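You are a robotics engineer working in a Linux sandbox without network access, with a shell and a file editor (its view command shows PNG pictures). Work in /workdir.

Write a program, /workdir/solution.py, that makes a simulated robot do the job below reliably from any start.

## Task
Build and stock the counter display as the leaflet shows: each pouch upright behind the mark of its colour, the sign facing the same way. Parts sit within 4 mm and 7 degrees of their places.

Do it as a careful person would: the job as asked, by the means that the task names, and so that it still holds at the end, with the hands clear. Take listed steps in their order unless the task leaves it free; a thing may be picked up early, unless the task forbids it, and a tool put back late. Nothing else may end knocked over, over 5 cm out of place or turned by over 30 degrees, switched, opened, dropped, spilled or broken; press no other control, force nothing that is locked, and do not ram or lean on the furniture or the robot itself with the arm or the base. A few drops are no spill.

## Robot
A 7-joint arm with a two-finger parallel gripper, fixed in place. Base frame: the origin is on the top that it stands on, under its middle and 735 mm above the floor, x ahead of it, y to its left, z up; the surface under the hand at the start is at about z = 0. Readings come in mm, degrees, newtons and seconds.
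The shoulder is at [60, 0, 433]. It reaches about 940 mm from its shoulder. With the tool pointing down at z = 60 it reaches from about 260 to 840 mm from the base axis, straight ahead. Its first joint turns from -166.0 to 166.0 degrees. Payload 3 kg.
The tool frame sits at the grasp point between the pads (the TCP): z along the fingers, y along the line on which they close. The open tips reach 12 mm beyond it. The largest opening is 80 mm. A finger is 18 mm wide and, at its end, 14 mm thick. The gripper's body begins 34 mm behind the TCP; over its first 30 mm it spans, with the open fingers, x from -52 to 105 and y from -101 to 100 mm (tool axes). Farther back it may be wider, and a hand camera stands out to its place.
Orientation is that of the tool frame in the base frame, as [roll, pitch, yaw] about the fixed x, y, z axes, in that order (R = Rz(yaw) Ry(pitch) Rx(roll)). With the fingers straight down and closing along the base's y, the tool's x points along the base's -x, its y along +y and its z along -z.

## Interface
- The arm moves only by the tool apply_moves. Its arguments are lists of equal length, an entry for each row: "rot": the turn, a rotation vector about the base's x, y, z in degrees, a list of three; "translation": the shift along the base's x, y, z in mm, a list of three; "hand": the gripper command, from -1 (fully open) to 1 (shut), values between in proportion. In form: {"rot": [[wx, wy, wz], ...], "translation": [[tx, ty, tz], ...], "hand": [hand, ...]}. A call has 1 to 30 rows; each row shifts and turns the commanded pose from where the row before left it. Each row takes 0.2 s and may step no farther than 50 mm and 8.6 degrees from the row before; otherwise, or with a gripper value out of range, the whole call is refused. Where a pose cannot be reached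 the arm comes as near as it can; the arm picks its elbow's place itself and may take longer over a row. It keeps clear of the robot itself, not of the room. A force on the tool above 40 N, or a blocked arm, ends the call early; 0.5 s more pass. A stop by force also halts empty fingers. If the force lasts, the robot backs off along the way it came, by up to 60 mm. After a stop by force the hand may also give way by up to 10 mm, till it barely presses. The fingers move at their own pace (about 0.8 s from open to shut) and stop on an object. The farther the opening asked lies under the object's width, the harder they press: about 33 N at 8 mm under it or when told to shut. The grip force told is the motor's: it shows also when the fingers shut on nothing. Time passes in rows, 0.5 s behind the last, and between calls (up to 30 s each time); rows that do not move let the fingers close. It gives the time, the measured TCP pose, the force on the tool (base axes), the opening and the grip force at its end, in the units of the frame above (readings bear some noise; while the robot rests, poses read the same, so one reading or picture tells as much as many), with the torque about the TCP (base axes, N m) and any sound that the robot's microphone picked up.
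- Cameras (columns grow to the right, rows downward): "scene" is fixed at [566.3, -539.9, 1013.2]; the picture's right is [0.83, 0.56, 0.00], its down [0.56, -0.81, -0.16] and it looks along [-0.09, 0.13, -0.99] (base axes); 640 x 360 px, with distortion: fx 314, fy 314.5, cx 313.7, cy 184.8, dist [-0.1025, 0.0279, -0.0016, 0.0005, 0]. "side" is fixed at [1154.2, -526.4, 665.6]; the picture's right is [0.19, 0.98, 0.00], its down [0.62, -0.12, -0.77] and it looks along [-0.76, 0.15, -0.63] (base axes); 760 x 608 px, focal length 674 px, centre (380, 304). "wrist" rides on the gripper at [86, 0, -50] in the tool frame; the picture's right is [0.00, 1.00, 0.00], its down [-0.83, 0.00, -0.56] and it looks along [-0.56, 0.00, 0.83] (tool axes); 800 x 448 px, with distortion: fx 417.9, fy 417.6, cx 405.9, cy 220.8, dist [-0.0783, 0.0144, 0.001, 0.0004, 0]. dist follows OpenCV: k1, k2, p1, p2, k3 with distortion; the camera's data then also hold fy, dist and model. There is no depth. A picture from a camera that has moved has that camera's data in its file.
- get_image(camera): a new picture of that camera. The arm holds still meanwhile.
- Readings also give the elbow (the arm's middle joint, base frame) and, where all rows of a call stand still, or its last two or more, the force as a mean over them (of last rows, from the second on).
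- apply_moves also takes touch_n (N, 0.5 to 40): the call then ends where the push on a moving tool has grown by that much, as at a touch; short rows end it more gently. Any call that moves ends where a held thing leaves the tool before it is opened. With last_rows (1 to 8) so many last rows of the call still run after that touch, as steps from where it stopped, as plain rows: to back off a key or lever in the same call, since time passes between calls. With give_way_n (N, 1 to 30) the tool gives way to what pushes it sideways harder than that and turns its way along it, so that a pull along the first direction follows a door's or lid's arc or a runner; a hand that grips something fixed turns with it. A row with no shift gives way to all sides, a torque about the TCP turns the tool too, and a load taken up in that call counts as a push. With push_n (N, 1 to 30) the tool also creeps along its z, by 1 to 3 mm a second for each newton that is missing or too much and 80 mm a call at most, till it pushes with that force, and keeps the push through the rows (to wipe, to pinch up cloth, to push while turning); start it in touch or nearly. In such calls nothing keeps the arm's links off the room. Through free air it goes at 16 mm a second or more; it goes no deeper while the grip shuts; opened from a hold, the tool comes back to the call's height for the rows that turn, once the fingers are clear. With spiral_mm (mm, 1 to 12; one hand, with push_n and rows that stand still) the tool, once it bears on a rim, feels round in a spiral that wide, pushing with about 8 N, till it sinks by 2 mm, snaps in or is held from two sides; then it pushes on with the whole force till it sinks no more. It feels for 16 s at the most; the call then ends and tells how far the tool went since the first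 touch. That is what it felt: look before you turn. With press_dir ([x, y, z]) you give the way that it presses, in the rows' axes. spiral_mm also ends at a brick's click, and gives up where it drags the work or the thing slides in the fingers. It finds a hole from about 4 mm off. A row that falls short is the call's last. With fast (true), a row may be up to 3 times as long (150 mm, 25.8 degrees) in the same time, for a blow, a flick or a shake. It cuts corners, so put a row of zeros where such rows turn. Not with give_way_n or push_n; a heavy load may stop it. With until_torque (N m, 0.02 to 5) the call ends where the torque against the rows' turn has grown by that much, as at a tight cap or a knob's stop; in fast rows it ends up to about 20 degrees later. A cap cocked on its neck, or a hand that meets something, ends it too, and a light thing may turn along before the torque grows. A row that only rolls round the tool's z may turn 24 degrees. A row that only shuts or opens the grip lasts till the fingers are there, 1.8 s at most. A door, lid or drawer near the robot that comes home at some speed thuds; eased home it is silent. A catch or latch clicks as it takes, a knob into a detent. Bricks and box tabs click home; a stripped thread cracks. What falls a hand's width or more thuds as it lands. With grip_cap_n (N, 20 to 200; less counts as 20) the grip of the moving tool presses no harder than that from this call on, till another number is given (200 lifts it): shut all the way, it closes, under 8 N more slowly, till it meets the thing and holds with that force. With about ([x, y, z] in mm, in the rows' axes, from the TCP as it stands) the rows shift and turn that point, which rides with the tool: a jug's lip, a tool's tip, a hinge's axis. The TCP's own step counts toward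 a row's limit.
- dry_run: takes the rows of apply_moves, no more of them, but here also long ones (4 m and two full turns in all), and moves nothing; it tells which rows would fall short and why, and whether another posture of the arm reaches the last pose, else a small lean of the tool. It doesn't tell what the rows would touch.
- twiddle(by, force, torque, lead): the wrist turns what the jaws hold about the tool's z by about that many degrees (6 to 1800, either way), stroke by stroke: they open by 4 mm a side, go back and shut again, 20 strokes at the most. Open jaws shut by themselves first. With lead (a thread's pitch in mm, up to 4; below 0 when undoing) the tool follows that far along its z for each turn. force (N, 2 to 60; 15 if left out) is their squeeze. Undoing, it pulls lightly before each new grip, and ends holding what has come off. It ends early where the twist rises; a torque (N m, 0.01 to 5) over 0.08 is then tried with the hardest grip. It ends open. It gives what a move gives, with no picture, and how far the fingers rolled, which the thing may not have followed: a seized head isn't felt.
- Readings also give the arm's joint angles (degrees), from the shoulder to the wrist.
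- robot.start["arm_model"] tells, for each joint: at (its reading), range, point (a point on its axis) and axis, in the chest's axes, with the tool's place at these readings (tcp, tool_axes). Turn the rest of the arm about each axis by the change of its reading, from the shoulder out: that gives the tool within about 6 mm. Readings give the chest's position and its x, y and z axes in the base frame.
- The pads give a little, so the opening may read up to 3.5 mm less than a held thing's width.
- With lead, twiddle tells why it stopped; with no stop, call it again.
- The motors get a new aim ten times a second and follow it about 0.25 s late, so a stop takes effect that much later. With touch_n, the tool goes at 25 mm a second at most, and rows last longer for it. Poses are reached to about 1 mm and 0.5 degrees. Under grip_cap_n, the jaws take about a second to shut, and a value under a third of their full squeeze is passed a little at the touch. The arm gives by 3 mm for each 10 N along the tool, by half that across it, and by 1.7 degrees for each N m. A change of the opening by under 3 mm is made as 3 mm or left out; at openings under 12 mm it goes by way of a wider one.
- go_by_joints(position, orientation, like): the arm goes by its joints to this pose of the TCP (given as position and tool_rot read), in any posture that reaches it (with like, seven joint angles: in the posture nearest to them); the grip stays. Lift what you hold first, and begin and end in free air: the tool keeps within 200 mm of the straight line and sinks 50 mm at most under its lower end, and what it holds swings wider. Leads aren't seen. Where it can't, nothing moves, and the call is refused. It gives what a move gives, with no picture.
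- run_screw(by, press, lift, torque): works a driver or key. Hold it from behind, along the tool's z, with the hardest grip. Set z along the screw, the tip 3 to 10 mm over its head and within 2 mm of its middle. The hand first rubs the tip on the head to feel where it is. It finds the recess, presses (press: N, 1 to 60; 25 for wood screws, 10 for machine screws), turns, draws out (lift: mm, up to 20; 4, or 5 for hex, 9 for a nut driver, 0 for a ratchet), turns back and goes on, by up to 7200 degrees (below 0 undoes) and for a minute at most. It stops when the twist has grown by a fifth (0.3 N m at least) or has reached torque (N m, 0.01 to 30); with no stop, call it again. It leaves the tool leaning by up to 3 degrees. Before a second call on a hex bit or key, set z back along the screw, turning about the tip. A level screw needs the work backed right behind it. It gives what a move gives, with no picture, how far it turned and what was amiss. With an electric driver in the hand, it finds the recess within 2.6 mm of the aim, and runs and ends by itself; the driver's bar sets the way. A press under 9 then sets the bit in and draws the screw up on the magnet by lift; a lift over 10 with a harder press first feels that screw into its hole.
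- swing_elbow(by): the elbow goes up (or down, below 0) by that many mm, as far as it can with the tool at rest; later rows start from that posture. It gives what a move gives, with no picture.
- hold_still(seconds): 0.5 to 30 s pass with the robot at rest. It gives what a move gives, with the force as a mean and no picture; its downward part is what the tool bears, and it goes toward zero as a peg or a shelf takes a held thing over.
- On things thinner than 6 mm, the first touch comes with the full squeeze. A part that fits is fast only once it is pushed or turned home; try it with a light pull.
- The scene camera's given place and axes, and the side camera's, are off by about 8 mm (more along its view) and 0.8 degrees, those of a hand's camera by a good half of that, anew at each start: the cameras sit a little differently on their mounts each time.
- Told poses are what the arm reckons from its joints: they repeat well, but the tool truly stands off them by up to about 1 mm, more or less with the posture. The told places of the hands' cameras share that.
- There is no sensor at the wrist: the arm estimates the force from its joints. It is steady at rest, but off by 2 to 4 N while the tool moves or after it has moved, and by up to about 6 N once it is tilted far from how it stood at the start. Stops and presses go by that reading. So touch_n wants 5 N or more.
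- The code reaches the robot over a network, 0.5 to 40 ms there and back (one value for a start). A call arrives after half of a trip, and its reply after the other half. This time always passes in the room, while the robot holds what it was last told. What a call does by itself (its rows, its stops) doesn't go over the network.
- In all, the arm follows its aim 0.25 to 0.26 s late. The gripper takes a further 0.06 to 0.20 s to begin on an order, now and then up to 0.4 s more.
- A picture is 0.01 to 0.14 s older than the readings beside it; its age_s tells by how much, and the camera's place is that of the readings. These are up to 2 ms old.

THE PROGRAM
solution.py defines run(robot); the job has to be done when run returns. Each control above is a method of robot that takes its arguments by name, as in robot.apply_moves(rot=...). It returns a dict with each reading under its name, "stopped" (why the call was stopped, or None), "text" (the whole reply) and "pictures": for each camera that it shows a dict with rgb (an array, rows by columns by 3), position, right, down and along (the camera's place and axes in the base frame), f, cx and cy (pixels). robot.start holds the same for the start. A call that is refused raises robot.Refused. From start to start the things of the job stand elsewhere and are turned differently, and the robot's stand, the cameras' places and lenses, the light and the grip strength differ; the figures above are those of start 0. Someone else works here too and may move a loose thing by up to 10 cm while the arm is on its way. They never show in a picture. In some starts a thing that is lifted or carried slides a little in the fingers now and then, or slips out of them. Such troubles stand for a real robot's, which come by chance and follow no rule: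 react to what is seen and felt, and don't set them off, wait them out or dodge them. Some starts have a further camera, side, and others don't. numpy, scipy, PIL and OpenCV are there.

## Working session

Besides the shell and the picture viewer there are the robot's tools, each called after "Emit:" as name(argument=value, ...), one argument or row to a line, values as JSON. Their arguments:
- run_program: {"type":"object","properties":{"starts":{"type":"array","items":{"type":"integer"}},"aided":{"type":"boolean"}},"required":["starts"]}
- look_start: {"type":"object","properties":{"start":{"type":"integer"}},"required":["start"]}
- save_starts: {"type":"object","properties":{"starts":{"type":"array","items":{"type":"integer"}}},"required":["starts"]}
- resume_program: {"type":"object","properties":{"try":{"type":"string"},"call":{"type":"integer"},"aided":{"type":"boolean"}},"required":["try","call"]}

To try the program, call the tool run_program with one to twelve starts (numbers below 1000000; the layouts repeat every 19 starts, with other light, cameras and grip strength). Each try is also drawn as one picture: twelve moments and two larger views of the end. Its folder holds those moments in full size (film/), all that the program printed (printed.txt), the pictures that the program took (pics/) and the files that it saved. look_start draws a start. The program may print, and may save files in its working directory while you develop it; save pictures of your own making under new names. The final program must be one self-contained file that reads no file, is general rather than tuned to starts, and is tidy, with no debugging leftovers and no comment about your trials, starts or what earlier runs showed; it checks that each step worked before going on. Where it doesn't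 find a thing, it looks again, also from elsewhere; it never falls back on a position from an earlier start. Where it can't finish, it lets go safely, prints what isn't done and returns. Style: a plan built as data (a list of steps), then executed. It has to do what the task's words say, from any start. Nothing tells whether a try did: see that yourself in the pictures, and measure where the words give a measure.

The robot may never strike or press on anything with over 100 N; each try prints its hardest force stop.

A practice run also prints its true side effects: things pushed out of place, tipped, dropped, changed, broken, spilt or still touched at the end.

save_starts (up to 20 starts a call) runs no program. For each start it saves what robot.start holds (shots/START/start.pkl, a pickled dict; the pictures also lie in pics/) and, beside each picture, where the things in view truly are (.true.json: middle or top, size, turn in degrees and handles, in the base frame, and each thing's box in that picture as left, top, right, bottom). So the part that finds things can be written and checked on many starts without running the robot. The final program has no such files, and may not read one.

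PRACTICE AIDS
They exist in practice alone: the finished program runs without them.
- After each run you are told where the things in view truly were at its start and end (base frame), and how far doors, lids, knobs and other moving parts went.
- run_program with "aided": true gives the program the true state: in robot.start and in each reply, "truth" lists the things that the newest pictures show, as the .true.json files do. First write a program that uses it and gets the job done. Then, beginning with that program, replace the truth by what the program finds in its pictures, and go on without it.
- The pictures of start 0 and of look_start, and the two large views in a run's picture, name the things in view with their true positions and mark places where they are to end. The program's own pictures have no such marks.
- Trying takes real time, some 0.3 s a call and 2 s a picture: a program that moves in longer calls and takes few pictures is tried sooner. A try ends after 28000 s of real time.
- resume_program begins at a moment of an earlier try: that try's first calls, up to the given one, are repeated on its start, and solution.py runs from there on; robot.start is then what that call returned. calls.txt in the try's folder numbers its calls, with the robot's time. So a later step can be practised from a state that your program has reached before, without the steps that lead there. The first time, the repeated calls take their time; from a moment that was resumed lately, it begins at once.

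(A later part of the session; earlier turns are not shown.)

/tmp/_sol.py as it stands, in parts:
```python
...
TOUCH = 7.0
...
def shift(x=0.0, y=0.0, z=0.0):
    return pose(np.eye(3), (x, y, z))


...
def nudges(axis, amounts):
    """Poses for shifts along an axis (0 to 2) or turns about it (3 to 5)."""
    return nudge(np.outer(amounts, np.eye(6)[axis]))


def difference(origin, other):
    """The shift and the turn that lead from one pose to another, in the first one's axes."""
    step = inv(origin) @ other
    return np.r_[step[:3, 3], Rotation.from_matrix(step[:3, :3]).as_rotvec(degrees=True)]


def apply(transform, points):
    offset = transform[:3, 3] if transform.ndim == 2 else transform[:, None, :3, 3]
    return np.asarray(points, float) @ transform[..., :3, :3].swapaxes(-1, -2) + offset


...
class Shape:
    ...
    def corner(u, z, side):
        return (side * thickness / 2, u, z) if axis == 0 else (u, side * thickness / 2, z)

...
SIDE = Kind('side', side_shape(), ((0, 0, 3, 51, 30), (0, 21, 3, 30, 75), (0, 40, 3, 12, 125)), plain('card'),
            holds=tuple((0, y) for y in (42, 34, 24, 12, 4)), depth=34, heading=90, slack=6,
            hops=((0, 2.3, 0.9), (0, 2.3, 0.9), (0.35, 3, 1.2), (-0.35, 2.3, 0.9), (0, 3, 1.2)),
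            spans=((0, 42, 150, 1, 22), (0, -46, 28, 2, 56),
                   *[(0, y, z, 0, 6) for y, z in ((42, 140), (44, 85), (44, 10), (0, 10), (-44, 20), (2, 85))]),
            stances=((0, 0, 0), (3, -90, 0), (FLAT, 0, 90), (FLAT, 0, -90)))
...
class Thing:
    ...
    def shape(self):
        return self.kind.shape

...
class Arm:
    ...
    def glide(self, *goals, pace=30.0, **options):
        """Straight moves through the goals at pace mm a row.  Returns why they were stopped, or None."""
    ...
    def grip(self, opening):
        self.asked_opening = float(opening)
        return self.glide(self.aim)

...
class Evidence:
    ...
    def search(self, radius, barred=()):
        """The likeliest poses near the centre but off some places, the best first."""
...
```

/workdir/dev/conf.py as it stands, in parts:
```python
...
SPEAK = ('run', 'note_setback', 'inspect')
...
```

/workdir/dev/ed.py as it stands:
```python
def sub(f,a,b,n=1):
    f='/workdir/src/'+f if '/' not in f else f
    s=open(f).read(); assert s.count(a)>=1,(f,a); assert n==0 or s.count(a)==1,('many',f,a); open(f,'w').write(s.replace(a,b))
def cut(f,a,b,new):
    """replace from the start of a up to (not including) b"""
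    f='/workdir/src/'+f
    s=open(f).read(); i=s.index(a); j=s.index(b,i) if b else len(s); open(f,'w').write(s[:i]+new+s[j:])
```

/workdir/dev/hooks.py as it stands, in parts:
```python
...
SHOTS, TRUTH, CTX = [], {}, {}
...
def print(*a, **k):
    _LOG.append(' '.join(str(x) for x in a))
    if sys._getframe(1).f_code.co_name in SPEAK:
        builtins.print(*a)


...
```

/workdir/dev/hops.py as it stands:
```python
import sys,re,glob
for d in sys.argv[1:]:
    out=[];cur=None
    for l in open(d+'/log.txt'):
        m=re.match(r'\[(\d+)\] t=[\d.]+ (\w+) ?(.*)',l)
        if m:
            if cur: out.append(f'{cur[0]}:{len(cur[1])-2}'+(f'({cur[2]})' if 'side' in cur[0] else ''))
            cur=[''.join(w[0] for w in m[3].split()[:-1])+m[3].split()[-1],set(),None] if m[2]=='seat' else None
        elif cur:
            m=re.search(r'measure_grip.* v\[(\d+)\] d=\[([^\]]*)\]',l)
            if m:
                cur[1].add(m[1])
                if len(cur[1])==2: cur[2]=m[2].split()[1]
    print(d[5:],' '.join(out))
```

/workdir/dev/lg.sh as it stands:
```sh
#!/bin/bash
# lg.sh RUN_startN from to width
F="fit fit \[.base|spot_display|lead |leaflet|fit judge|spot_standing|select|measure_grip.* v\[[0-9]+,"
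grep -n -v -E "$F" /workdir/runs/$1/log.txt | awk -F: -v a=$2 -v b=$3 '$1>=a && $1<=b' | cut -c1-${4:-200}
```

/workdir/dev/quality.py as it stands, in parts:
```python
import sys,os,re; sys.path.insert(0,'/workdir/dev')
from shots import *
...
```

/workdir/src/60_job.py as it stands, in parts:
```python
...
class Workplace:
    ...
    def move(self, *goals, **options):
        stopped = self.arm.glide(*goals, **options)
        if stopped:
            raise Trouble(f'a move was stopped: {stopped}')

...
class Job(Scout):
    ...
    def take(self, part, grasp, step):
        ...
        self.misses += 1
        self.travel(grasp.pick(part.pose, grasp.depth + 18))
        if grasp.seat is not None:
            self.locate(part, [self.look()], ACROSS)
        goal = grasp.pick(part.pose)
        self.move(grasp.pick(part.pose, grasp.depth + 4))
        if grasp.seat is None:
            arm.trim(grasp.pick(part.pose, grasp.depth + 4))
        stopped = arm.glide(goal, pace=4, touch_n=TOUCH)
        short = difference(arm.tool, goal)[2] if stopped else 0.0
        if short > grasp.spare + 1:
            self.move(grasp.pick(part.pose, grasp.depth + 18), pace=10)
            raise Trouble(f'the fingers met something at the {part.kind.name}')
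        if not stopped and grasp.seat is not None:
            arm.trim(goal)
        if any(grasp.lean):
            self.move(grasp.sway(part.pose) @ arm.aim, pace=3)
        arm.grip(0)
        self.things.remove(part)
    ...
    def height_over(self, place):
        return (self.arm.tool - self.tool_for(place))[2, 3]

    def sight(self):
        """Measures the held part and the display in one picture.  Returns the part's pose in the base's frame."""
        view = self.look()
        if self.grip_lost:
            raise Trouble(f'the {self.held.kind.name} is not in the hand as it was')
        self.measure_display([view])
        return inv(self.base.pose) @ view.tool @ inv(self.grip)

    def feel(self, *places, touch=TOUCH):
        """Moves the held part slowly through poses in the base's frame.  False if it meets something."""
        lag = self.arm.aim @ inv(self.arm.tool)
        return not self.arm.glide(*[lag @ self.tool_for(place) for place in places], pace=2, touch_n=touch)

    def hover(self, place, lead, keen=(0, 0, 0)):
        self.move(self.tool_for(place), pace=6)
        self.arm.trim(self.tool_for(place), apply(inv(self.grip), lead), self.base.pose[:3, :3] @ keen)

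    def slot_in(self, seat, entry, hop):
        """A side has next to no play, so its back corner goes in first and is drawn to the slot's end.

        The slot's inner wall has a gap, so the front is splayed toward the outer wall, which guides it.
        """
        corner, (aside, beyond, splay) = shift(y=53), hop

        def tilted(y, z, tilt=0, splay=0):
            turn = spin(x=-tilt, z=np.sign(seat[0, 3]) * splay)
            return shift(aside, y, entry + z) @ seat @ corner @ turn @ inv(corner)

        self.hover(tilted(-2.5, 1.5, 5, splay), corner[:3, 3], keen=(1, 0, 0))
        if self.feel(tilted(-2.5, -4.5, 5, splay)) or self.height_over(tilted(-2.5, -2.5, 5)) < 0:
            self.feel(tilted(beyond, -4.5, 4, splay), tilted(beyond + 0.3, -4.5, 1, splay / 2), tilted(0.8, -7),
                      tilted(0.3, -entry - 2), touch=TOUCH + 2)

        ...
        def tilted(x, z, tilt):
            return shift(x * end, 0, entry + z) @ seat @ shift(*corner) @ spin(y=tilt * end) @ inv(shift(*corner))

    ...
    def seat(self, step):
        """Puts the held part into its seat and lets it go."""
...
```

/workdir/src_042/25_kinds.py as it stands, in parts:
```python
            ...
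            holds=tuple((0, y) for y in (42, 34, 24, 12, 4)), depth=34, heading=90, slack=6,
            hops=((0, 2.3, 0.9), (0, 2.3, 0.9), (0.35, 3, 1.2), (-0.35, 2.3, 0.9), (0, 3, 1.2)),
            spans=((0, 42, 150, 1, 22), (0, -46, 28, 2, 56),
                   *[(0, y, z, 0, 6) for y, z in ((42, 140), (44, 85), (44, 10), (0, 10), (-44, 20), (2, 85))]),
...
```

View /tmp/v.png

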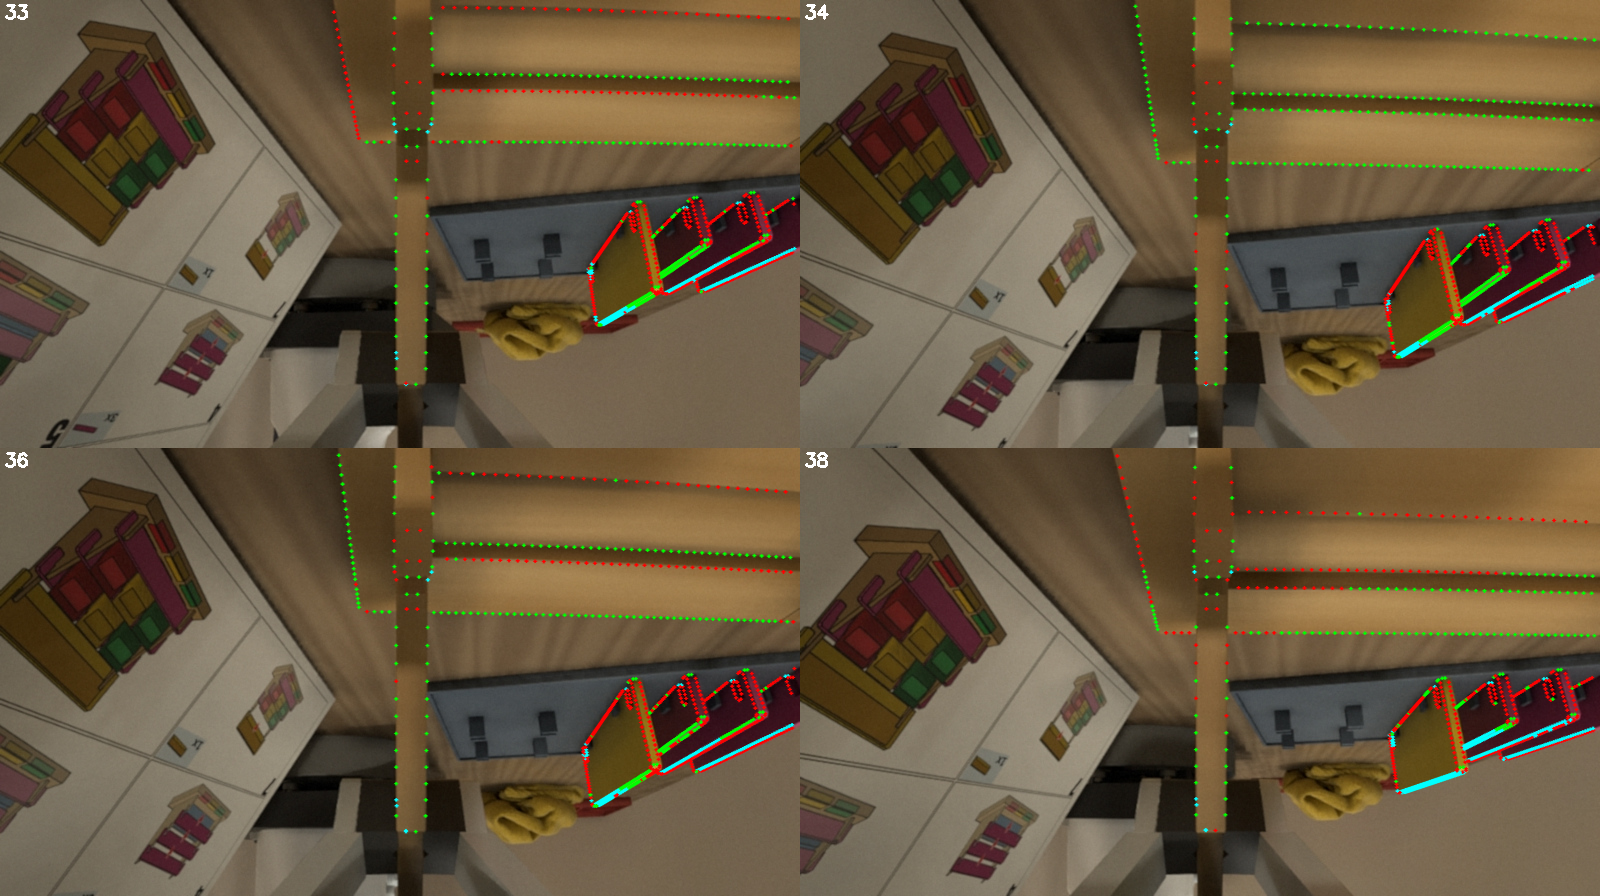

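```bash
cd /workdir; python3 dev/hops.py $(ls -d runs/03[5-9]_start* runs/04*_start* runs/05*_start* | while read d; do [ -f $d/log.txt ] && echo $d; done) | python3 -c "
import sys,re,collections
C=collections.defaultdict(collections.Counter)
for l in sys.stdin:
    for m in re.finditer(r'(\w+):(-?\d+)',l): C[m[1]][int(m[2])]+=1
for k,v in C.items(): print(k,sorted(v.items()))
"
```

```text
lside [(-2, 1), (1, 33), (2, 9), (3, 3), (4, 1), (5, 3)]
rside [(-1, 6), (1, 31), (2, 7), (3, 2), (4, 2), (5, 5)]
sblock [(-2, 2), (2, 38), (4, 3)]
frail [(-2, 3), (1, 39)]
mrail [(1, 35)]
brail [(-2, 2), (1, 34), (6, 1)]
bmpouch [(1, 36), (3, 1)]
blpouch [(1, 38)]
brpouch [(-2, 2), (1, 36)]
fmpouch [(1, 41)]
flpouch [(1, 38)]
frpouch [(-2, 1), (1, 37)]
sign [(-2, 2), (1, 33)]
```

```bash
cd /workdir; python3 - <<'E'
import sys; sys.path.insert(0,'/workdir/dev')
from ed import *
sub('60_job.py',"""        The slot's inner wall has a gap, so the front is splayed toward the outer wall, which guides it.
        \"\"\"
        corner, (aside, beyond, splay) = shift(y=53), hop
""","""        A corner that lands on the rim is rubbed to and fro.  The slot's inner wall has a gap, so the front is
        splayed toward the outer wall, which guides it.
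        \"\"\"
        corner, (aside, beyond, splay) = shift(y=53), hop
""")
sub('60_job.py',"""        self.hover(tilted(-2.5, 1.5, 5, splay), corner[:3, 3], keen=(1, 0, 0))
        if self.feel(tilted(-2.5, -4.5, 5, splay)) or self.height_over(tilted(-2.5, -2.5, 5)) < 0:
""","""        def enters():
            return self.feel(tilted(-2.5, -4.5, 5, splay)) or self.height_over(tilted(-2.5, -2.5, 5)) < 0

        def rubs():
            pressed = tilted(-2.5, self.height_over(tilted(-2.5, 0, 5)) - 1.3, 5, splay)
            return self.feel(*nudges(0, 1.4 * np.sin(np.linspace(0, 2 * np.pi, 21))) @ pressed, touch=2 * TOUCH)

        self.hover(tilted(-2.5, 1.5, 5, splay), corner[:3, 3], keen=(1, 0, 0))
        if enters() or rubs() and enters():
""")
E
cat > dev/scrub.py <<'E'

_undone0 = Job.undone
Job.undone = lambda self: [s for s in _undone0(self) if s.kind is SIDE]
MAXCALLS = 520
SPEAK += ('_slot',)
_slot0 = Job.slot_in
_feel0 = Job.feel
CTX['feels'] = []


def _feel(self, *a, **k):
    r = _feel0(self, *a, **k)
    CTX['feels'].append(f"{'.' if r else 'X'}{self.arm.tool[2, 3]:.1f}")
    return r


Job.feel = _feel


def _slot(self, seat, entry, hop):
    if not CTX.get(('done', seat[0, 3])):
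        CTX['done', seat[0, 3]] = True
        out = []
        for aside in (0.7, -0.7, 1.1, -1.1, 0):
            CTX['feels'] = []
            _slot0(self, seat, entry, (aside, 2.3, 0.9))
            place = self.sight()
            short = np.abs(apply(place, SIDE.shape.corners) - apply(seat, SIDE.shape.corners))[:, 2].max()
            out.append(f"{aside}: {'IN' if short < 6 else 'no'} {' '.join(CTX['feels'])}")
            self.move(shift(z=max(0, seat[2, 3] + entry + 6 - place[2, 3])) @ self.arm.aim, pace=3)
            self.sight()
        print('SCRUB', self.grasp.grip[:3, 3].round(), ' | '.join(out))
    _slot0(self, seat, entry, hop)


Job.slot_in = _slot
E
dev/build.sh scrub
```

```text
2463 solution.py
```

Emit:
run_program(
  starts=[2,12,3,9],
  aided=true,
)

```text
start 2: the program ran to its end; ended at 453 s after 284 calls; force stops 0; side effects: none; picture: runs/052_start2/film.png
truly, at the start (base frame, mm): display base middle [418.0, -267.0, 12.0], turned 77.0 degrees; display side middle [63.0, -213.0, 90.0], turned 1.0 degrees; display side middle [153.0, -212.0, 90.0], turned 1.0 degrees; blue step block middle [675.0, -425.0, 37.0], turned -6.0 degrees; pink rail middle [115.0, -426.0, 24.0], turned 1.0 degrees; pink rail middle [115.0, -386.0, 24.0], turned 1.0 degrees; pink rail middle [115.0, -346.0, 24.0], turned 1.0 degrees; yellow sign board middle [114.0, -306.0, 40.0], turned 1.0 degrees; chilli pouch middle [602.0, -354.0, 52.0], turned -6.0 degrees; lime pouch middle [682.0, -363.0, 52.0], turned -6.0 degrees; cheese pouch middle [761.0, -371.0, 52.0], turned -6.0 degrees; cheese pouch middle [611.0, -275.0, 52.0], turned -6.0 degrees; chilli pouch middle [690.0, -283.0, 52.0], turned -6.0 degrees; lime pouch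 middle [770.0, -292.0, 52.0], turned -6.0 degrees; counter display leaflet middle [445.0, 7.0, 133.0], turned -6.0 degrees
truly, at the end (base frame, mm): display base middle [411.0, -263.0, 12.0], turned 78.0 degrees; display side middle [432.0, -170.0, 94.0], turned 78.0 degrees; display side middle [392.0, -356.0, 94.0], turned 78.0 degrees; blue step block middle [675.0, -425.0, 37.0], turned -6.0 degrees; pink rail middle [115.0, -426.0, 24.0], turned 1.0 degrees; pink rail middle [115.0, -386.0, 24.0], turned 1.0 degrees; pink rail middle [115.0, -346.0, 24.0], turned 1.0 degrees; yellow sign board middle [114.0, -306.0, 40.0], turned 1.0 degrees; chilli pouch middle [602.0, -354.0, 52.0], turned -6.0 degrees; lime pouch middle [682.0, -363.0, 52.0], turned -6.0 degrees; cheese pouch middle [761.0, -371.0, 52.0], turned -6.0 degrees; cheese pouch middle [611.0, -275.0, 52.0], turned -6.0 degrees; chilli pouch middle [690.0, -283.0, 52.0], turned -6.0 degrees; lime pouch middle [770.0, -292.0, 52.0], turned -6.0 degrees; counter display leaflet middle [445.0, 7.0, 133.0], turned -6.0 degrees; pouch tray middle [687.0, -318.0, 13.0], turned -6.0 degrees
SCRUB [ 0.  4. 96.] 0.7: IN .119.1 X106.1 | -0.7: no X122.9 .122.5 .122.4 X121.1 | 1.1: no .121.4 X119.5 | -1.1: no .121.5 X119.5 | 0: IN .119.7 X106.7
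SCRUB [ 0.  5. 95.] 0.7: IN X123.1 .121.8 X119.4 X107.0 | -0.7: no X122.9 .123.1 X122.9 | 1.1: no X122.5 .122.2 X121.8 | -1.1: no X123.4 .123.0 X122.2 | 0: IN .119.4 X107.5
The display is done.
   base [ 410.7 -262.7] 78.0 marks ('green', 'yellow', 'red')
END calls 284 pics 60 time 452.7 cpu 77

start 12: the program ran to its end; ended at 459 s after 315 calls; force stops 0; side effects: none; picture: runs/052_start12/film.png
truly, at the start (base frame, mm): display base middle [454.0, -369.0, 12.0], turned 78.0 degrees; display side middle [70.0, -253.0, 90.0], turned -1.0 degrees; display side middle [160.0, -254.0, 90.0], turned -1.0 degrees; blue step block middle [709.0, -436.0, 37.0], turned 6.0 degrees; pink rail middle [118.0, -467.0, 24.0], turned -1.0 degrees; pink rail middle [119.0, -427.0, 24.0], turned -1.0 degrees; pink rail middle [119.0, -387.0, 24.0], turned -1.0 degrees; yellow sign board middle [119.0, -347.0, 40.0], turned -1.0 degrees; chilli pouch middle [623.0, -381.0, 52.0], turned 6.0 degrees; lime pouch middle [702.0, -373.0, 52.0], turned 6.0 degrees; cheese pouch middle [782.0, -366.0, 52.0], turned 6.0 degrees; cheese pouch middle [615.0, -302.0, 52.0], turned 6.0 degrees; chilli pouch middle [694.0, -294.0, 52.0], turned 6.0 degrees; lime pouch middle [774.0, -286.0, 52.0], turned 6.0 degrees; display parts tray middle [119.0, -342.0, 13.0], turned -1.0 degrees
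truly, at the end (base frame, mm): display base middle [450.0, -368.0, 12.0], turned 79.0 degrees; display side middle [469.0, -276.0, 94.0], turned 78.0 degrees; display side middle [431.0, -462.0, 94.0], turned 79.0 degrees; blue step block middle [709.0, -436.0, 37.0], turned 6.0 degrees; pink rail middle [118.0, -467.0, 24.0], turned -1.0 degrees; pink rail middle [119.0, -427.0, 24.0], turned -1.0 degrees; pink rail middle [119.0, -387.0, 24.0], turned -1.0 degrees; yellow sign board middle [119.0, -347.0, 40.0], turned -1.0 degrees; chilli pouch middle [623.0, -381.0, 52.0], turned 6.0 degrees; lime pouch middle [702.0, -373.0, 52.0], turned 6.0 degrees; cheese pouch middle [782.0, -366.0, 52.0], turned 6.0 degrees; cheese pouch middle [615.0, -302.0, 52.0], turned 6.0 degrees; chilli pouch middle [694.0, -294.0, 52.0], turned 6.0 degrees; lime pouch middle [774.0, -286.0, 52.0], turned 6.0 degrees; counter display leaflet middle [447.0, -59.0, 133.0], turned -1.0 degrees; pouch tray middle [698.0, -329.0, 13.0], turned 6.0 degrees
SCRUB [  0.  24. 115.] 0.7: IN .135.7 .124.5 | -0.7: IN X140.4 .139.0 .135.7 .124.2 | 1.1: no X140.6 .140.2 X140.3 | -1.1: no X140.5 .140.3 X140.3 | 0: IN .135.8 X124.5
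SCRUB [  0.  24. 115.] 0.7: no X141.4 .141.2 X141.3 | -0.7: IN .136.7 X125.2 | 1.1: no X141.3 .141.2 X141.3 | -1.1: no X141.3 .141.3 X141.3 | 0: IN .135.5 X125.4
The display is done.
   base [ 449.6 -368. ] 78.5 marks ('green', 'yellow', 'red')
END calls 315 pics 60 time 459.1 cpu 76

start 3: the program ran to its end; ended at 443 s after 305 calls; force stops 0; side effects: none; picture: runs/052_start3/film.png
truly, at the start (base frame, mm): display base middle [540.0, 50.0, 12.0], turned -150.0 degrees; display side middle [670.0, -306.0, 90.0], turned 135.0 degrees; display side middle [606.0, -243.0, 90.0], turned 135.0 degrees; blue step block middle [374.0, 303.0, 37.0], turned 135.0 degrees; pink rail middle [785.0, -120.0, 24.0], turned 135.0 degrees; pink rail middle [757.0, -148.0, 24.0], turned 135.0 degrees; pink rail middle [728.0, -177.0, 24.0], turned 135.0 degrees; yellow sign board middle [700.0, -205.0, 40.0], turned 135.0 degrees; chilli pouch middle [386.0, 202.0, 52.0], turned 135.0 degrees; lime pouch middle [329.0, 259.0, 52.0], turned 135.0 degrees; cheese pouch middle [273.0, 315.0, 52.0], turned 135.0 degrees; cheese pouch middle [329.0, 146.0, 52.0], turned 135.0 degrees; chilli pouch middle [272.0, 202.0, 52.0], turned 135.0 degrees; lime pouch middle [216.0, 259.0, 52.0], turned 135.0 degrees; pouch tray middle [297.0, 227.0, 13.0], turned 135.0 degrees
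truly, at the end (base frame, mm): display base middle [540.0, 50.0, 12.0], turned -150.0 degrees; display side middle [622.0, 98.0, 94.0], turned -150.0 degrees; display side middle [458.0, 2.0, 94.0], turned -150.0 degrees; blue step block middle [374.0, 303.0, 37.0], turned 135.0 degrees; pink rail middle [785.0, -120.0, 24.0], turned 135.0 degrees; pink rail middle [757.0, -148.0, 24.0], turned 135.0 degrees; pink rail middle [728.0, -177.0, 24.0], turned 135.0 degrees; yellow sign board middle [700.0, -205.0, 40.0], turned 135.0 degrees; chilli pouch middle [386.0, 202.0, 52.0], turned 135.0 degrees; lime pouch middle [329.0, 259.0, 52.0], turned 135.0 degrees; cheese pouch middle [273.0, 315.0, 52.0], turned 135.0 degrees; cheese pouch middle [329.0, 146.0, 52.0], turned 135.0 degrees; chilli pouch middle [272.0, 202.0, 52.0], turned 135.0 degrees; lime pouch middle [216.0, 259.0, 52.0], turned 135.0 degrees; pouch tray middle [297.0, 227.0, 13.0], turned 135.0 degrees; counter display leaflet middle [304.0, -249.0, 133.0], turned 124.0 degrees
SCRUB [  0.  42. 146.] 0.7: no X170.7 .170.7 X169.7 | -0.7: IN .166.6 .156.3 | 1.1: IN X169.8 .168.9 .165.7 .156.2 | -1.1: IN X170.6 .169.0 .166.4 .156.2 | 0: IN .166.0 .156.1
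SCRUB [  0.  42. 146.] 0.7: no X170.7 .170.6 X170.6 | -0.7: no X170.7 .170.7 X169.8 | 1.1: no X170.4 .170.3 X170.3 | -1.1: no X170.5 .170.3 X170.3 | 0: IN .165.9 .156.1
The display is done.
   base [541.1  50.5] -149.5 marks ('green', 'yellow', 'red')
END calls 305 pics 60 time 443.1 cpu 75

start 9: the program ran to its end; ended at 460 s after 295 calls; force stops 0; side effects: none; picture: runs/052_start9/film.png
truly, at the start (base frame, mm): display base middle [444.0, -316.0, 12.0], turned 19.0 degrees; display side middle [108.0, -255.0, 90.0], turned 1.0 degrees; display side middle [198.0, -254.0, 90.0], turned 1.0 degrees; blue step block middle [733.0, -431.0, 37.0], turned -1.0 degrees; pink rail middle [160.0, -468.0, 24.0], turned 1.0 degrees; pink rail middle [159.0, -428.0, 24.0], turned 1.0 degrees; pink rail middle [159.0, -388.0, 24.0], turned 1.0 degrees; yellow sign board middle [159.0, -348.0, 40.0], turned 1.0 degrees; chilli pouch middle [654.0, -367.0, 52.0], turned -1.0 degrees; lime pouch middle [734.0, -368.0, 52.0], turned -1.0 degrees; cheese pouch middle [814.0, -369.0, 52.0], turned -1.0 degrees; cheese pouch middle [655.0, -287.0, 52.0], turned -1.0 degrees; chilli pouch middle [735.0, -288.0, 52.0], turned -1.0 degrees; lime pouch middle [815.0, -289.0, 52.0], turned -1.0 degrees; counter display leaflet middle [473.0, -36.0, 133.0], turned -8.0 degrees
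truly, at the end (base frame, mm): display base middle [443.0, -312.0, 12.0], turned 20.0 degrees; display side middle [532.0, -280.0, 94.0], turned 20.0 degrees; display side middle [354.0, -346.0, 94.0], turned 20.0 degrees; blue step block middle [733.0, -431.0, 37.0], turned -1.0 degrees; pink rail middle [160.0, -468.0, 24.0], turned 1.0 degrees; pink rail middle [159.0, -428.0, 24.0], turned 1.0 degrees; pink rail middle [159.0, -388.0, 24.0], turned 1.0 degrees; yellow sign board middle [159.0, -348.0, 40.0], turned 1.0 degrees; chilli pouch middle [654.0, -367.0, 52.0], turned -1.0 degrees; lime pouch middle [734.0, -368.0, 52.0], turned -1.0 degrees; cheese pouch middle [814.0, -369.0, 52.0], turned -1.0 degrees; cheese pouch middle [655.0, -287.0, 52.0], turned -1.0 degrees; chilli pouch middle [735.0, -288.0, 52.0], turned -1.0 degrees; lime pouch middle [815.0, -289.0, 52.0], turned -1.0 degrees; counter display leaflet middle [473.0, -36.0, 133.0], turned -8.0 degrees; pouch tray middle [734.0, -323.0, 13.0], turned -1.0 degrees
SCRUB [ -0.  43. 149.] 0.7: no X172.6 .172.5 X171.8 | -0.7: IN X172.6 .171.1 .168.6 X159.0 | 1.1: no X172.5 .172.5 X172.7 | -1.1: no X172.8 .172.8 X172.6 | 0: no X172.7 .172.5 X172.1
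SCRUB [  0.  24. 116.] 0.7: no X140.8 .140.9 X139.9 | -0.7: IN .135.7 X125.9 | 1.1: no X140.8 .140.7 X140.5 | -1.1: IN X141.0 .138.7 .137.5 .125.1 | 0: IN .136.5 .124.9
The display is done.
   base [ 443.  -312.1] 20.0 marks ('green', 'yellow', 'red')
END calls 295 pics 64 time 459.8 cpu 83
```

```bash
cd /workdir; python3 - <<'E'
import sys; sys.path.insert(0,'/workdir/dev')
from ed import *
sub('60_job.py',"""        A corner that lands on the rim is rubbed to and fro.  The slot's inner wall has a gap, so the front is
        splayed toward the outer wall, which guides it.
""","""        The slot's inner wall has a gap, so the front is splayed toward the outer wall, which guides it.
""")
sub('60_job.py',"""        def enters():
            return self.feel(tilted(-2.5, -4.5, 5, splay)) or self.height_over(tilted(-2.5, -2.5, 5)) < 0

        def rubs():
            pressed = tilted(-2.5, self.height_over(tilted(-2.5, 0, 5)) - 1.3, 5, splay)
            return self.feel(*nudges(0, 1.4 * np.sin(np.linspace(0, 2 * np.pi, 21))) @ pressed, touch=2 * TOUCH)

        self.hover(tilted(-2.5, 1.5, 5, splay), corner[:3, 3], keen=(1, 0, 0))
        if enters() or rubs() and enters():
""","""        self.hover(tilted(-2.5, 1.5, 5, splay), corner[:3, 3], keen=(1, 0, 0))
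        if self.feel(tilted(-2.5, -4.5, 5, splay)) or self.height_over(tilted(-2.5, -2.5, 5)) < 0:
""")
sub('25_kinds.py',"""            hops=((0, 2.3, 0.9), (0, 2.3, 0.9), (0.35, 3, 1.2), (-0.35, 2.3, 0.9), (0, 3, 1.2)),
""","""            hops=((0, 2.3, 0.9), (0, 2.3, 0.9), (-0.4, 2.3, 0.9), (0.4, 3, 1.2), (0, 3, 1.2),
                  (-0.4, 3, 1.2), (0.4, 2.3, 0.9), (-0.8, 2.3, 0.9), (0.8, 2.3, 0.9)),
""")
E
python3 - <<'E'
import glob,re
for f in sorted(glob.glob('/workdir/runs/0[1-5]*/log.txt')):
    L=open(f).read().split('\n'); grasp=''
    for i,l in enumerate(L):
        m=re.search(r"grasp \[(.*?)\] z.*width (\S+)",l)
        if m: grasp=m[1]+' w'+m[2]
        m=re.match(r'\[\d+\] t=\S+ set_down (.*)',l)
        if m:
            out=[]
            for k in L[i+1:i+120]:
                if 'set down at' in k: out.append(k.strip()[12:60].split('cpu')[0])
                if k.startswith('Setback'): out.append(k[9:60]); break
                if re.match(r'\[\d+\] t=\S+ (seat|set_down)',k): out.append('OK '+k.split()[2]); break
            print(f.split('/')[3],m[1],'|',grasp,'|',out)
E
```

```text
020_start7 sign | 35.  0. 34. w68.0 | ['[ -89.08 -439.79  109.43] tilt 90.3 ', 'the sign is not where it was']
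020_start7 sign | -0.97  6.93 34.   w68.0 | ['[ -88.9  -199.15  111.68] tilt 90.1 ', 'a move was stopped: the arm fell short']
021_start0 front rail | -35.83  -3.91  18.   w36.0 | ['[ -37.91 -422.55  110.28] tilt 89.8 ', 'OK seat']
021_start2 front rail |  -0.73 -10.47  18.   w36.0 | ['[-106.65 -337.16  111.37] tilt 89.9 ', 'OK seat']
021_start6 right side | -10.97  42.   146.12 w22 | ['[-172.   -336.74   84.  ] tilt 0.0 ', 'OK seat']
021_start6 right side |   0.  42. 146. w5.5 | ['[-173.61 -485.58   84.  ] tilt 0.0 ', 'OK seat']
021_start6 front rail | 36.1   0.   14.15 w6.0 | ['[-171.66 -516.61  110.88] tilt 90.0 ', 'OK seat']
021_start6 sign | 35.97  6.93 34.   w68.0 | ['[-171.42 -336.68  110.4 ] tilt 89.9 ', 'OK seat']
021_start9 right side |  10.68  40.33 150.35 w22 | ['[ -75.34 -566.85    6.66] tilt 89.8 ', 'the side is not where it was']
021_start9 right side |  10.97  42.   146.12 w22 | ['[ -74.52 -296.81   84.  ] tilt 0.0 ', 'OK seat']
022_start6 right side |  0.   4.  95.5 w5.5 | ['[-186.89 -508.57   84.  ] tilt 0.0 ', 'OK seat']
022_start6 right side |   0.  42. 146. w5.5 | ['[-188.27 -507.85   84.  ] tilt 0.0 ', 'OK seat']
022_start6 right side |   0.    12.   108.42 w5.5 | ['[-191.22 -506.84   84.  ] tilt 0.0 ', 'OK seat']
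023_start6 right side |  0.   4.  95.5 w5.5 | ['[-187.31 -480.95   84.  ] tilt 0.0 ', 'OK seat']
024_start2 left side |  0.    4.   95.86 w5.5 | ['[-113.98 -461.75   84.  ] tilt 0.0 ', 'the side is not where it was']
024_start2 right side |  0.    4.   95.86 w5.5 | ['[-124.92 -287.91   84.  ] tilt 0.0 ', 'the side is not where it was']
024_start6 left side |  0.   4.  95.5 w5.5 | ['the side finds no footing']
024_start6 left side |  0.   4.  95.5 w5.5 | ['the side finds no footing']
024_start6 left side |  0.   4.  95.5 w5.5 | ['the side finds no footing']
024_start6 left side |  0.   4.  95.5 w5.5 | ['the side finds no footing']
024_start6 left side |  0.   4.  95.5 w5.5 | ['the side finds no footing']
024_start6 left side |  0.   4.  95.5 w5.5 | ['the side finds no footing']
024_start6 left side |  0.   4.  95.5 w5.5 | ['the side finds no footing']
024_start6 left side |  0.   4.  95.5 w5.5 | ['the side finds no footing']
024_start6 left side |  0.   4.  95.5 w5.5 | ['the side finds no footing']
024_start6 left side |  0.   4.  95.5 w5.5 | ['[-181.83 -496.74   84.  ] tilt 0.0 ']
026_start2 right side |  0.    4.   95.86 w5.5 | ['[-106.78 -488.5    84.  ] tilt 0.0 ', 'OK seat']
027_start7 front rail |  -1.11 -11.58  18.   w36.0 | ['[ -88.32 -378.52  113.67] tilt 89.8 ', 'the rail is not where it was']
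027_start7 back rail | 104.73 -10.47  18.   w36.0 | ['[ -88.78 -288.65  111.36] tilt 90.0 ', 'OK seat']
027_start8 sign |  0.  0. 34. w68.0 | ['[ -84.55 -274.74  111.08] tilt 90.1 ', 'OK seat']
027_start8 sign |  0.  0. 34. w68.0 | ['[ -84.7  -304.68  113.97] tilt 90.1 ', 'OK seat']
031_start7 back rail | -109.72   -0.     20.87 w6.0 | ['[ -89.28 -438.3    18.  ] tilt 0.0 ', 'OK set_down']
031_start7 back rail |  0.  0. 18. w6.0 | ['[ -89.21 -408.52  110.  ] tilt 90.0 ', 'the rail is not where it was']
031_start7 back rail |  -4.19 -11.82  18.   w36.0 | ['[ -89.41 -288.67  110.  ] tilt 90.0 ', 'OK set_down']
031_start7 back rail | 104.   0.  18. w36.0 | ['a move was stopped: stopped in row 8: the held thin']
032_start0 front left pouch | -0.73  6.25 26.82 w55 | ['[  -8.9  -452.18   10.5 ] tilt 90.0 ', 'OK set_down']
032_start0 front left pouch |  0.    6.79 55.69 w55 | ['[  -9.2  -452.52   46.  ] tilt 0.0 ', 'OK seat']
032_start0 front right pouch | -0.   -0.17 59.   w55 | ['[ -39.96 -362.49   46.01] tilt 0.0 ', 'OK seat']
032_start1 front middle pouch |  0.    8.7  19.13 w55 | ['[ -94.42 -446.85   10.5 ] tilt 90.0 ', 'OK set_down']
032_start1 front middle pouch |  0.    6.79 55.69 w55 | ['[ -94.17 -446.46   46.01] tilt 0.0 ', 'the pouch is not where it was']
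035_start32 front rail |  30.74 -10.82  18.   w36.0 | ['[ -78.06 -372.32  110.  ] tilt 90.0 ', 'the rail is not where it was']
035_start32 front rail |  35.8  -11.47  18.   w36.0 | ['[ -48.13 -341.84  110.  ] tilt 90.0 ', 'OK seat']
036_start1 front right pouch |  5.58  0.   52.54 w21 | ['[ -92.38 -265.9    46.  ] tilt 0.0 ', 'OK seat']
036_start10 front left pouch |  0.    9.99 21.76 w55 | ['the pouch finds no footing']
036_start10 front left pouch |  0.    9.99 21.76 w55 | ['the pouch finds no footing']
036_start10 front left pouch |  0.    9.99 21.76 w55 | ['the pouch finds no footing']
036_start10 front left pouch |  0.    9.99 21.76 w55 | ['the pouch finds no footing']
036_start10 front left pouch |  0.    9.99 21.76 w55 | ['the pouch finds no footing']
036_start10 front left pouch |  0.    9.99 21.76 w55 | ['the pouch finds no footing']
036_start10 front left pouch |  0.    9.99 21.76 w55 | ['the pouch finds no footing']
036_start10 front left pouch |  0.    9.99 21.76 w55 | ['the pouch finds no footing']
036_start10 front left pouch |  0.    9.99 21.76 w55 | ['the pouch finds no footing']
036_start10 front left pouch |  0.    9.99 21.76 w55 | ['the pouch finds no footing']
036_start10 front left pouch |  0.    9.99 21.76 w55 | ['the pouch finds no footing']
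036_start10 front left pouch |  0.    9.99 21.76 w55 | ['the pouch finds no footing']
036_start10 front left pouch |  0.    9.99 21.76 w55 | []
036_start2 front right pouch |  0.    7.   53.76 w55 | ['[-103.37 -307.91   46.  ] tilt 0.0 ', 'injected front right pouch']
036_start4 front right pouch |  1.17  6.62 53.77 w55 | ['a swing was stopped: it found no way there; nothing']
036_start4 front right pouch |  1.17  6.62 53.77 w55 | ['[269.36 513.53  10.5 ] tilt 90.0 ', 'OK set_down']
036_start4 front right pouch |  0.    6.49 56.62 w55 | ['[269.31 273.43  46.  ] tilt 0.0 ', 'OK seat']
037_start102 back right pouch |  0.  0. 44. w55 | ['[ 334.   -526.43   10.5 ] tilt 90.0 ', 'OK set_down']
037_start102 back right pouch |  0.    6.49 56.62 w55 | ['[ 333.67 -526.34   46.01] tilt 0.0 ', 'OK seat']
037_start102 front right pouch |  0.  0. 44. w55 | ['[  63.2 -645.8   10.5] tilt 90.0 ', 'the pouch is not where it was']
038_start106 back right pouch |  0.  0. 96. w1.1 | ['[ 466.71 -408.26   46.  ] tilt 0.0 ', 'OK seat']
038_start112 back right pouch |  0.  0. 54. w55 | ['[ 500.94 -341.33   46.  ] tilt 0.0 ', 'OK seat']
039_start117 left side |   8.2  -48.59  28.   w56 | ['[ 409.89 -109.84    3.  ] tilt 90.0 ', 'OK set_down']
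039_start117 left side |  10.49  42.   149.63 w22 | ['[ 439.53 -109.93   84.  ] tilt 0.0 ', 'OK seat']
040_start119 step block | 35.  16.  30.9 w61.8 | ['[411.78 -80.04  90.3 ] tilt 90.0 ', 'OK set_down']
040_start119 step block | 70.  16.  30.9 w61.8 | ['[ 441.61 -110.37   90.3 ] tilt 90.0 ', 'OK set_down']
040_start119 step block | 70.  0. 38. w37.6 | ['[ 441.96 -110.34   90.3 ] tilt 90.0 ', 'OK set_down']
040_start119 step block |  70. -10.  24. w48.0 | []
041_start122 back rail | 113.01   4.98  18.   w36.0 | ['[ -85.   -364.56  110.  ] tilt 90.0 ', 'OK seat']
049_start316 step block | -38.    16.    66.14 w5.5 | ['[ 321.26 -288.88   30.9 ] tilt 0.0 ', 'OK seat']
050_start302 front rail | -35.73 -10.47  18.   w36.0 | ['[ 501.78 -224.68  110.  ] tilt 90.0 ', 'the rail is not where it was']
050_start302 front rail |  35.73 -10.47  18.   w36.0 | ['[472.28 105.56 110.  ] tilt 90.0 ', 'OK seat']
050_start323 right side |  0.    4.   95.86 w5.5 | ['[ -41.09 -423.52   84.  ] tilt 0.0 ', 'the side is not where it was']
050_start323 right side |  11.49  42.   149.6  w22 | ['[ -10.64 -274.08   84.  ] tilt 0.0 ', 'the side is not where it was']
050_start323 right side | -11.44  42.   151.2  w22 | ['a move was stopped: stopped in row 4: the held thin']
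050_start343 right side |  0.    4.   95.86 w5.5 | ['[717.9   36.36  84.  ] tilt 0.0 ', 'OK seat']
```

```bash
cd /workdir; dev/lg.sh 050_start323 326 630 230 | grep -v -E "recall_parts|EVENT held|missing \{'side" | head -90
```

```text
326:[429] t=761.5 survey
351:[471] t=834.8 spot_fallen
352:    missing {} cpu 13.9 [('side', [-29.0, -196.0, 3.0], 90)]
356:    missing {} cpu 27.4 [('side', [-29.0, -196.0, 3.0], 90)]
357:[471] t=834.8 review
364:    grasp [-12.37  42.   147.93] z [ 0.97  0.   -0.24] x [0.24 0.   0.97] lean (0, 0, 0) cost 8.3 at [ -42.   -113.25    2.62] seat False width 22 cpu 0.8
365:[480] t=874.3 take right side
366:    fit fit ['side'] v[109, 110, 111] d=[-0.04  0.94  0.35  0.08  0.31 -0.11] s=0.80 n=631 ends=0.79 w=3
367:    fit fit ['side'] v[109, 110, 111] d=[-0.06  0.98  0.36  0.05  0.29 -0.11] s=0.80 n=631 ends=0.79 w=3
368:    fit fit ['side'] v[109, 110, 111] d=[-0.34  0.21  0.04 -0.17 -0.26  0.15] s=0.84 n=519 ends=0.82 w=3
369:  [498] apply_moves t=915.3 p=[23.7, -255.0, 20.4] F=[0.4, -0.6, 0.1] o=0.0 j=[-89, 38, -7, 160, -10, -4, -184] stop=stopped in row 1: the force on the tool passed its limit at  []
370:Setback: the fingers did not get the side
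371:    at setback: opening 0.0 tool [  23.7 -255.    20.4] call 498
372:[499] t=916.5 survey
397:[541] t=988.4 spot_fallen
398:    missing {} cpu 14.6 [('side', [-34.0, -197.0, 3.0], 90)]
402:    missing {} cpu 29.3 [('side', [-34.0, -197.0, 3.0], 90)]
403:[541] t=988.4 review
410:    grasp [-12.37  42.   147.93] z [ 0.97  0.   -0.24] x [-0.24  0.   -0.97] lean (0, 0, 0) cost 12.8 at [ -45.9  -114.06    2.92] seat False width 22 cpu 0.8
411:[550] t=1027.7 take right side
412:    fit fit ['side'] v[127, 128, 129] d=[-0.19  1.08 -0.16 -0.28  0.03 -0.05] s=0.85 n=648 ends=0.85 w=3
413:    fit fit ['side'] v[127, 128, 129] d=[-0.2   1.09 -0.16 -0.29  0.03 -0.05] s=0.84 n=648 ends=0.85 w=3
414:    fit fit ['side'] v[127, 128, 129] d=[ 0.03 -0.09  0.22 -0.15 -0.06 -0.02] s=0.99 n=360 ends=0.98 w=3
415:  [568] apply_moves t=1063.8 p=[17.8, -257.0, 20.4] F=[1.3, -1.9, -1.8] o=0.0 j=[-91, 38, -8, 160, -13, -4, -3] stop=stopped in row 1: the force on the tool passed its limit at  []
416:Setback: the fingers did not get the side
417:    at setback: opening 0.0 tool [  17.8 -257.    20.4] call 568
418:[569] t=1065.0 survey
443:[611] t=1138.9 spot_fallen
444:    missing {} cpu 9.4 [('side', [-38.0, -196.0, 3.0], 90)]
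448:    missing {} cpu 23.8 [('side', [-38.0, -196.0, 3.0], 90)]
449:[611] t=1138.9 review
456:    grasp [-12.37  42.   147.93] z [ 0.97  0.   -0.24] x [0.24 0.   0.97] lean (0, 0, 0) cost 14.2 at [ -47.19 -112.58    3.23] seat False width 22 cpu 0.9
457:[620] t=1172.7 draw_clear
458:  [624] apply_moves t=1193.7 p=[-36.7, -223.9, 17.9] F=[-0.7, -1.3, -0.9] o=0.0 j=[-116, 38, 4, 161, 11, -4, -184] stop=stopped in row 15: the force on the tool changed by as much  []
459:[627] t=1202.5 survey
486:[678] t=1291.9 spot_fallen
487:    missing {} cpu 13.6 [('side', [-36.0, -202.0, 3.0], 90)]
491:    missing {} cpu 29.5 [('side', [-36.0, -202.0, 3.0], 90)]
493:    grasp [-12.54  42.   149.67] z [ 0.93  0.   -0.37] x [-0.37  0.   -0.93] lean (0, 0, 0) cost 12.6 at [ -45.33 -118.87    2.69] seat False width 22 cpu 0.8
494:[678] t=1291.9 take right side
495:    fit fit ['side'] v[160, 161, 162] d=[ 0.24  0.62  0.09  0.19  0.14 -0.21] s=0.87 n=651 ends=0.86 w=3
496:    fit fit ['side'] v[160, 161, 162] d=[ 0.23  0.63  0.08  0.18  0.14 -0.22] s=0.87 n=650 ends=0.86 w=3
497:    fit fit ['side'] v[160, 161, 162] d=[-0.02 -0.3   0.02  0.28 -0.04 -0.11] s=1.00 n=242 ends=0.99 w=3
498:  [696] apply_moves t=1346.0 p=[13.5, -265.2, 20.5] F=[0.5, -1.5, 4.3] o=0.0 j=[-95, 37, -4, 154, -16, 12, 1] stop=stopped in row 1: the force on the tool passed its limit at  []
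499:Setback: the fingers did not get the side
500:    at setback: opening 0.0 tool [  13.5 -265.2   20.5] call 696
501:[697] t=1347.6 survey
526:[739] t=1419.1 spot_fallen
527:    missing {} cpu 13.6 [('side', [-29.0, -201.0, 3.0], 90)]
531:    missing {} cpu 28.2 [('side', [-29.0, -201.0, 3.0], 90)]
532:[739] t=1419.1 review
539:    grasp [-12.54  42.   149.67] z [ 0.93  0.   -0.37] x [0.37 0.   0.93] lean (0, 0, 0) cost 13.4 at [ -42.01 -118.1     2.76] seat False width 22 cpu 1.0
540:[748] t=1457.9 take right side
541:    fit fit ['side'] v[178, 179, 180] d=[-0.24  0.53 -0.23  0.05  0.04  0.07] s=0.85 n=646 ends=0.85 w=3
542:    fit fit ['side'] v[178, 179, 180] d=[-0.24  0.52 -0.23  0.05  0.04  0.07] s=0.85 n=646 ends=0.85 w=3
543:    fit fit ['side'] v[178, 179, 180] d=[ 0.  0. -0.  0. -0.  0.] s=0.00 n=0 ends=0.00 w=0
544:  [767] apply_moves t=1498.7 p=[22.8, -261.1, 20.7] F=[0.8, -3.2, 2.8] o=0.0 j=[-90, 37, -6, 155, -11, 10, -184] stop=stopped in row 1: the force on the tool passed its limit at  []
545:Setback: a move was stopped: stopped in row 1: the force on the tool passed its limit at 44 N (the readings are from after the stop); the commanded pose is now the measured one
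546:    at setback: opening 0.0 tool [  22.8 -261.1   20.7] call 767
547:[768] t=1499.9 survey
572:[810] t=1570.9 spot_fallen
573:    missing {} cpu 12.0 [('side', [-26.0, -197.0, 2.0], 90)]
577:    missing {} cpu 27.7 [('side', [-26.0, -197.0, 2.0], 90)]
578:[810] t=1570.9 review
585:    grasp [-11.96  42.   146.23] z [ 0.99  0.   -0.1 ] x [0.1  0.   0.99] lean (0, 0, 0) cost 14.9 at [ -36.86 -113.72    2.9 ] seat False width 22 cpu 1.4
586:[819] t=1608.2 draw_clear
587:  [823] apply_moves t=1633.0 p=[-23.7, -225.2, 20.3] F=[-0.2, -1.3, -1.6] o=0.0 j=[-115, 38, 6, 162, 14, -4, -184] stop=stopped in row 15: the force on the tool changed by as much  []
588:  [825] apply_moves t=1634.9 p=[-23.9, -230.6, 20.4] F=[-1.0, -1.4, -1.0] o=0.0 j=[-115, 38, 6, 161, 14, -4, -183] stop=stopped in row 3: the force on the tool changed by as much a []
589:[826] t=1636.4 survey
616:[877] t=1724.2 spot_fallen
617:    missing {} cpu 11.1 [('side', [-46.0, -248.0, 3.0], 90)]
621:    missing {} cpu 29.0 [('side', [-46.0, -248.0, 3.0], 90)]
622:Not done: right side, step block, front rail, middle rail, back rail, back middle pouch, back left pouch, back right pouch, front middle pouch, front left pouch, front right pouch, sign
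623:   base [ 479.1 -293.5] 80.9 marks ('green', 'yellow', 'red')
624:END calls 877 pics 211 time 1724.2 cpu 394
```

```bash
cd /workdir; python3 dev/shots.py 050/323 2 0.9 1 109 110 111 127; sed -n 494,500p runs/050_start323/calls.txt
```

```text
494 908.8 s go_by_joints
495 911.8 s apply_moves
496 912.5 s apply_moves
497 914.3 s apply_moves
498 915.3 s apply_moves
499 916.5 s apply_moves
500 920.0 s apply_moves
```

View /tmp/v.png

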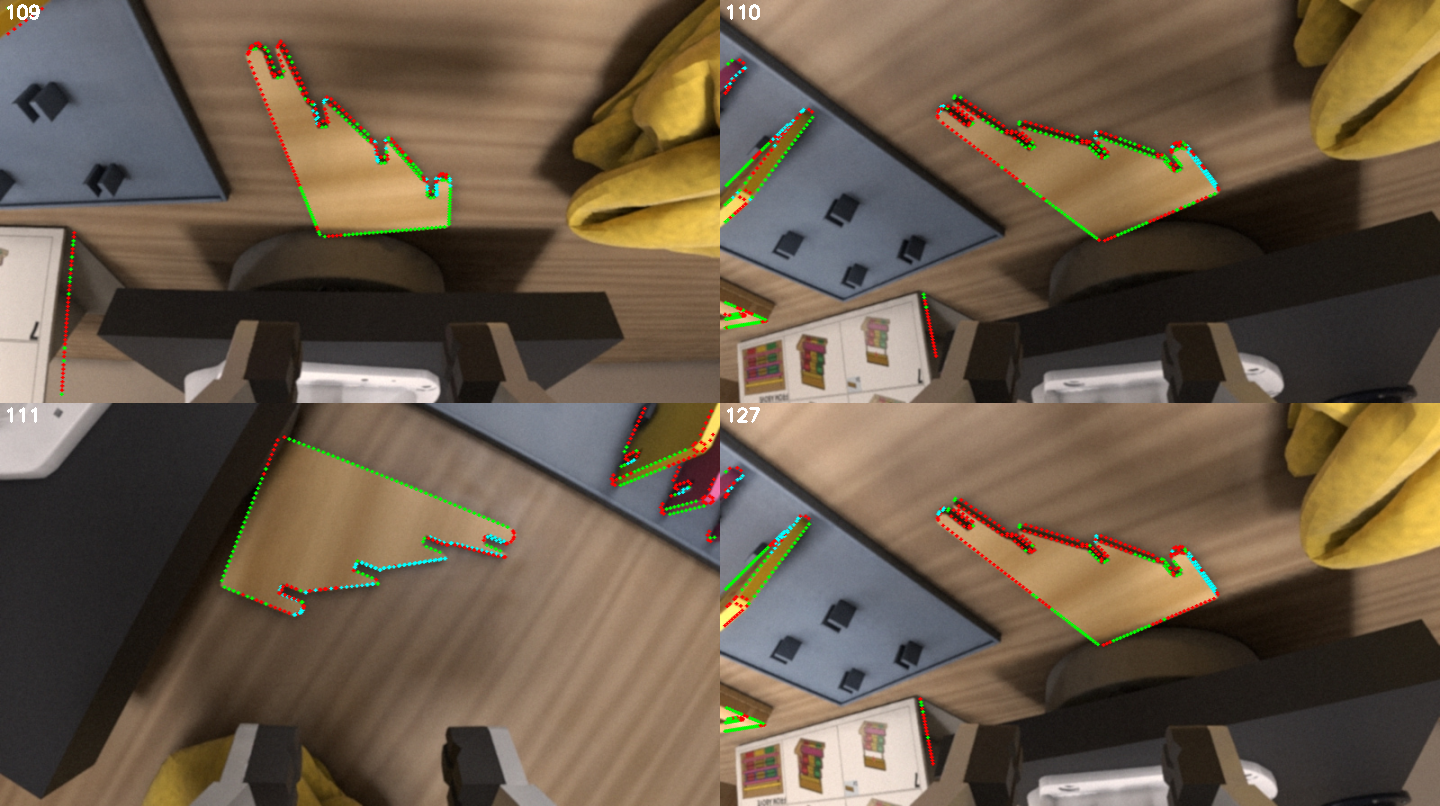

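```bash
cd /workdir; python3 - <<'E'
import sys; sys.path.insert(0,'/workdir/dev')
from ed import *
sub('60_job.py',"""        stopped = arm.glide(goal, pace=4, touch_n=TOUCH)
        short = difference(arm.tool, goal)[2] if stopped else 0.0
""","""        shallow = 0 < grasp.spare < 3   # the fingertips then rest on the ground, to get all the hold there is
        stopped = arm.glide(goal @ shift(z=2 * shallow), pace=4, touch_n=TOUCH)
        short = difference(arm.tool, goal)[2] if stopped or shallow else 0.0
""")
E
cat dev/inject.py dev/i1.py dev/i2.py
```

```text
_run0, _seat0, _undone0 = run, Job.seat, Job.undone


def _seat(self, step):
    todo = CTX.setdefault('drops', None)
    if todo is None:
        CTX['rng'] = np.random.default_rng(int(abs(self.base.pose[0, 3])) // 5 + SEED)
        pool = POOL or SUBSET or range(13)
        todo = CTX['drops'] = [PLAN[i] for i in (DROPS if not isinstance(DROPS, int) else CTX['rng'].choice(pool, DROPS, replace=False))]
    if step in todo:
        todo.remove(step)
        rng = CTX['rng']
        low = rng.random() < LOW
        path = self.planner.climb(self.arm.aim, self.arm.joints, self.hand(), cloud_of(self.things), rng.uniform(50, 200) if low else CARRY)
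        self.move(*[tool for tool, _ in path[1:]])
        if not low:
            goal = self.tool_for(shift(z=CARRY - step.seat[2]) @ self.grasp.seat)
            goal[2, 3] = max(goal[2, 3], self.arm.aim[2, 3])
            self.travel(between(self.arm.aim, goal, rng.uniform(*SHARE)))
        self.arm.grip(40); self.arm.rest(2); self.arm.grip(0)
        raise Trouble('injected ' + step.name + ' low' * low)
    _seat0(self, step)


Job.seat = _seat
Job.undone = lambda self: [s for s in _undone0(self) if SUBSET is None or PLAN.index(s) in SUBSET]


SUBSET, POOL, DROPS, SHARE, SEED, LOW = [9, 10, 11], None, 3, (0.0, 0.35), 1, 0.5
MAXCALLS, MAXCPU = 800, 520


SUBSET, POOL, DROPS, SHARE, SEED, LOW = [0, 1, 2, 3], None, [2], (0.0, 0.7), 1, 0.4
MAXCALLS, MAXCPU = 900, 520
```

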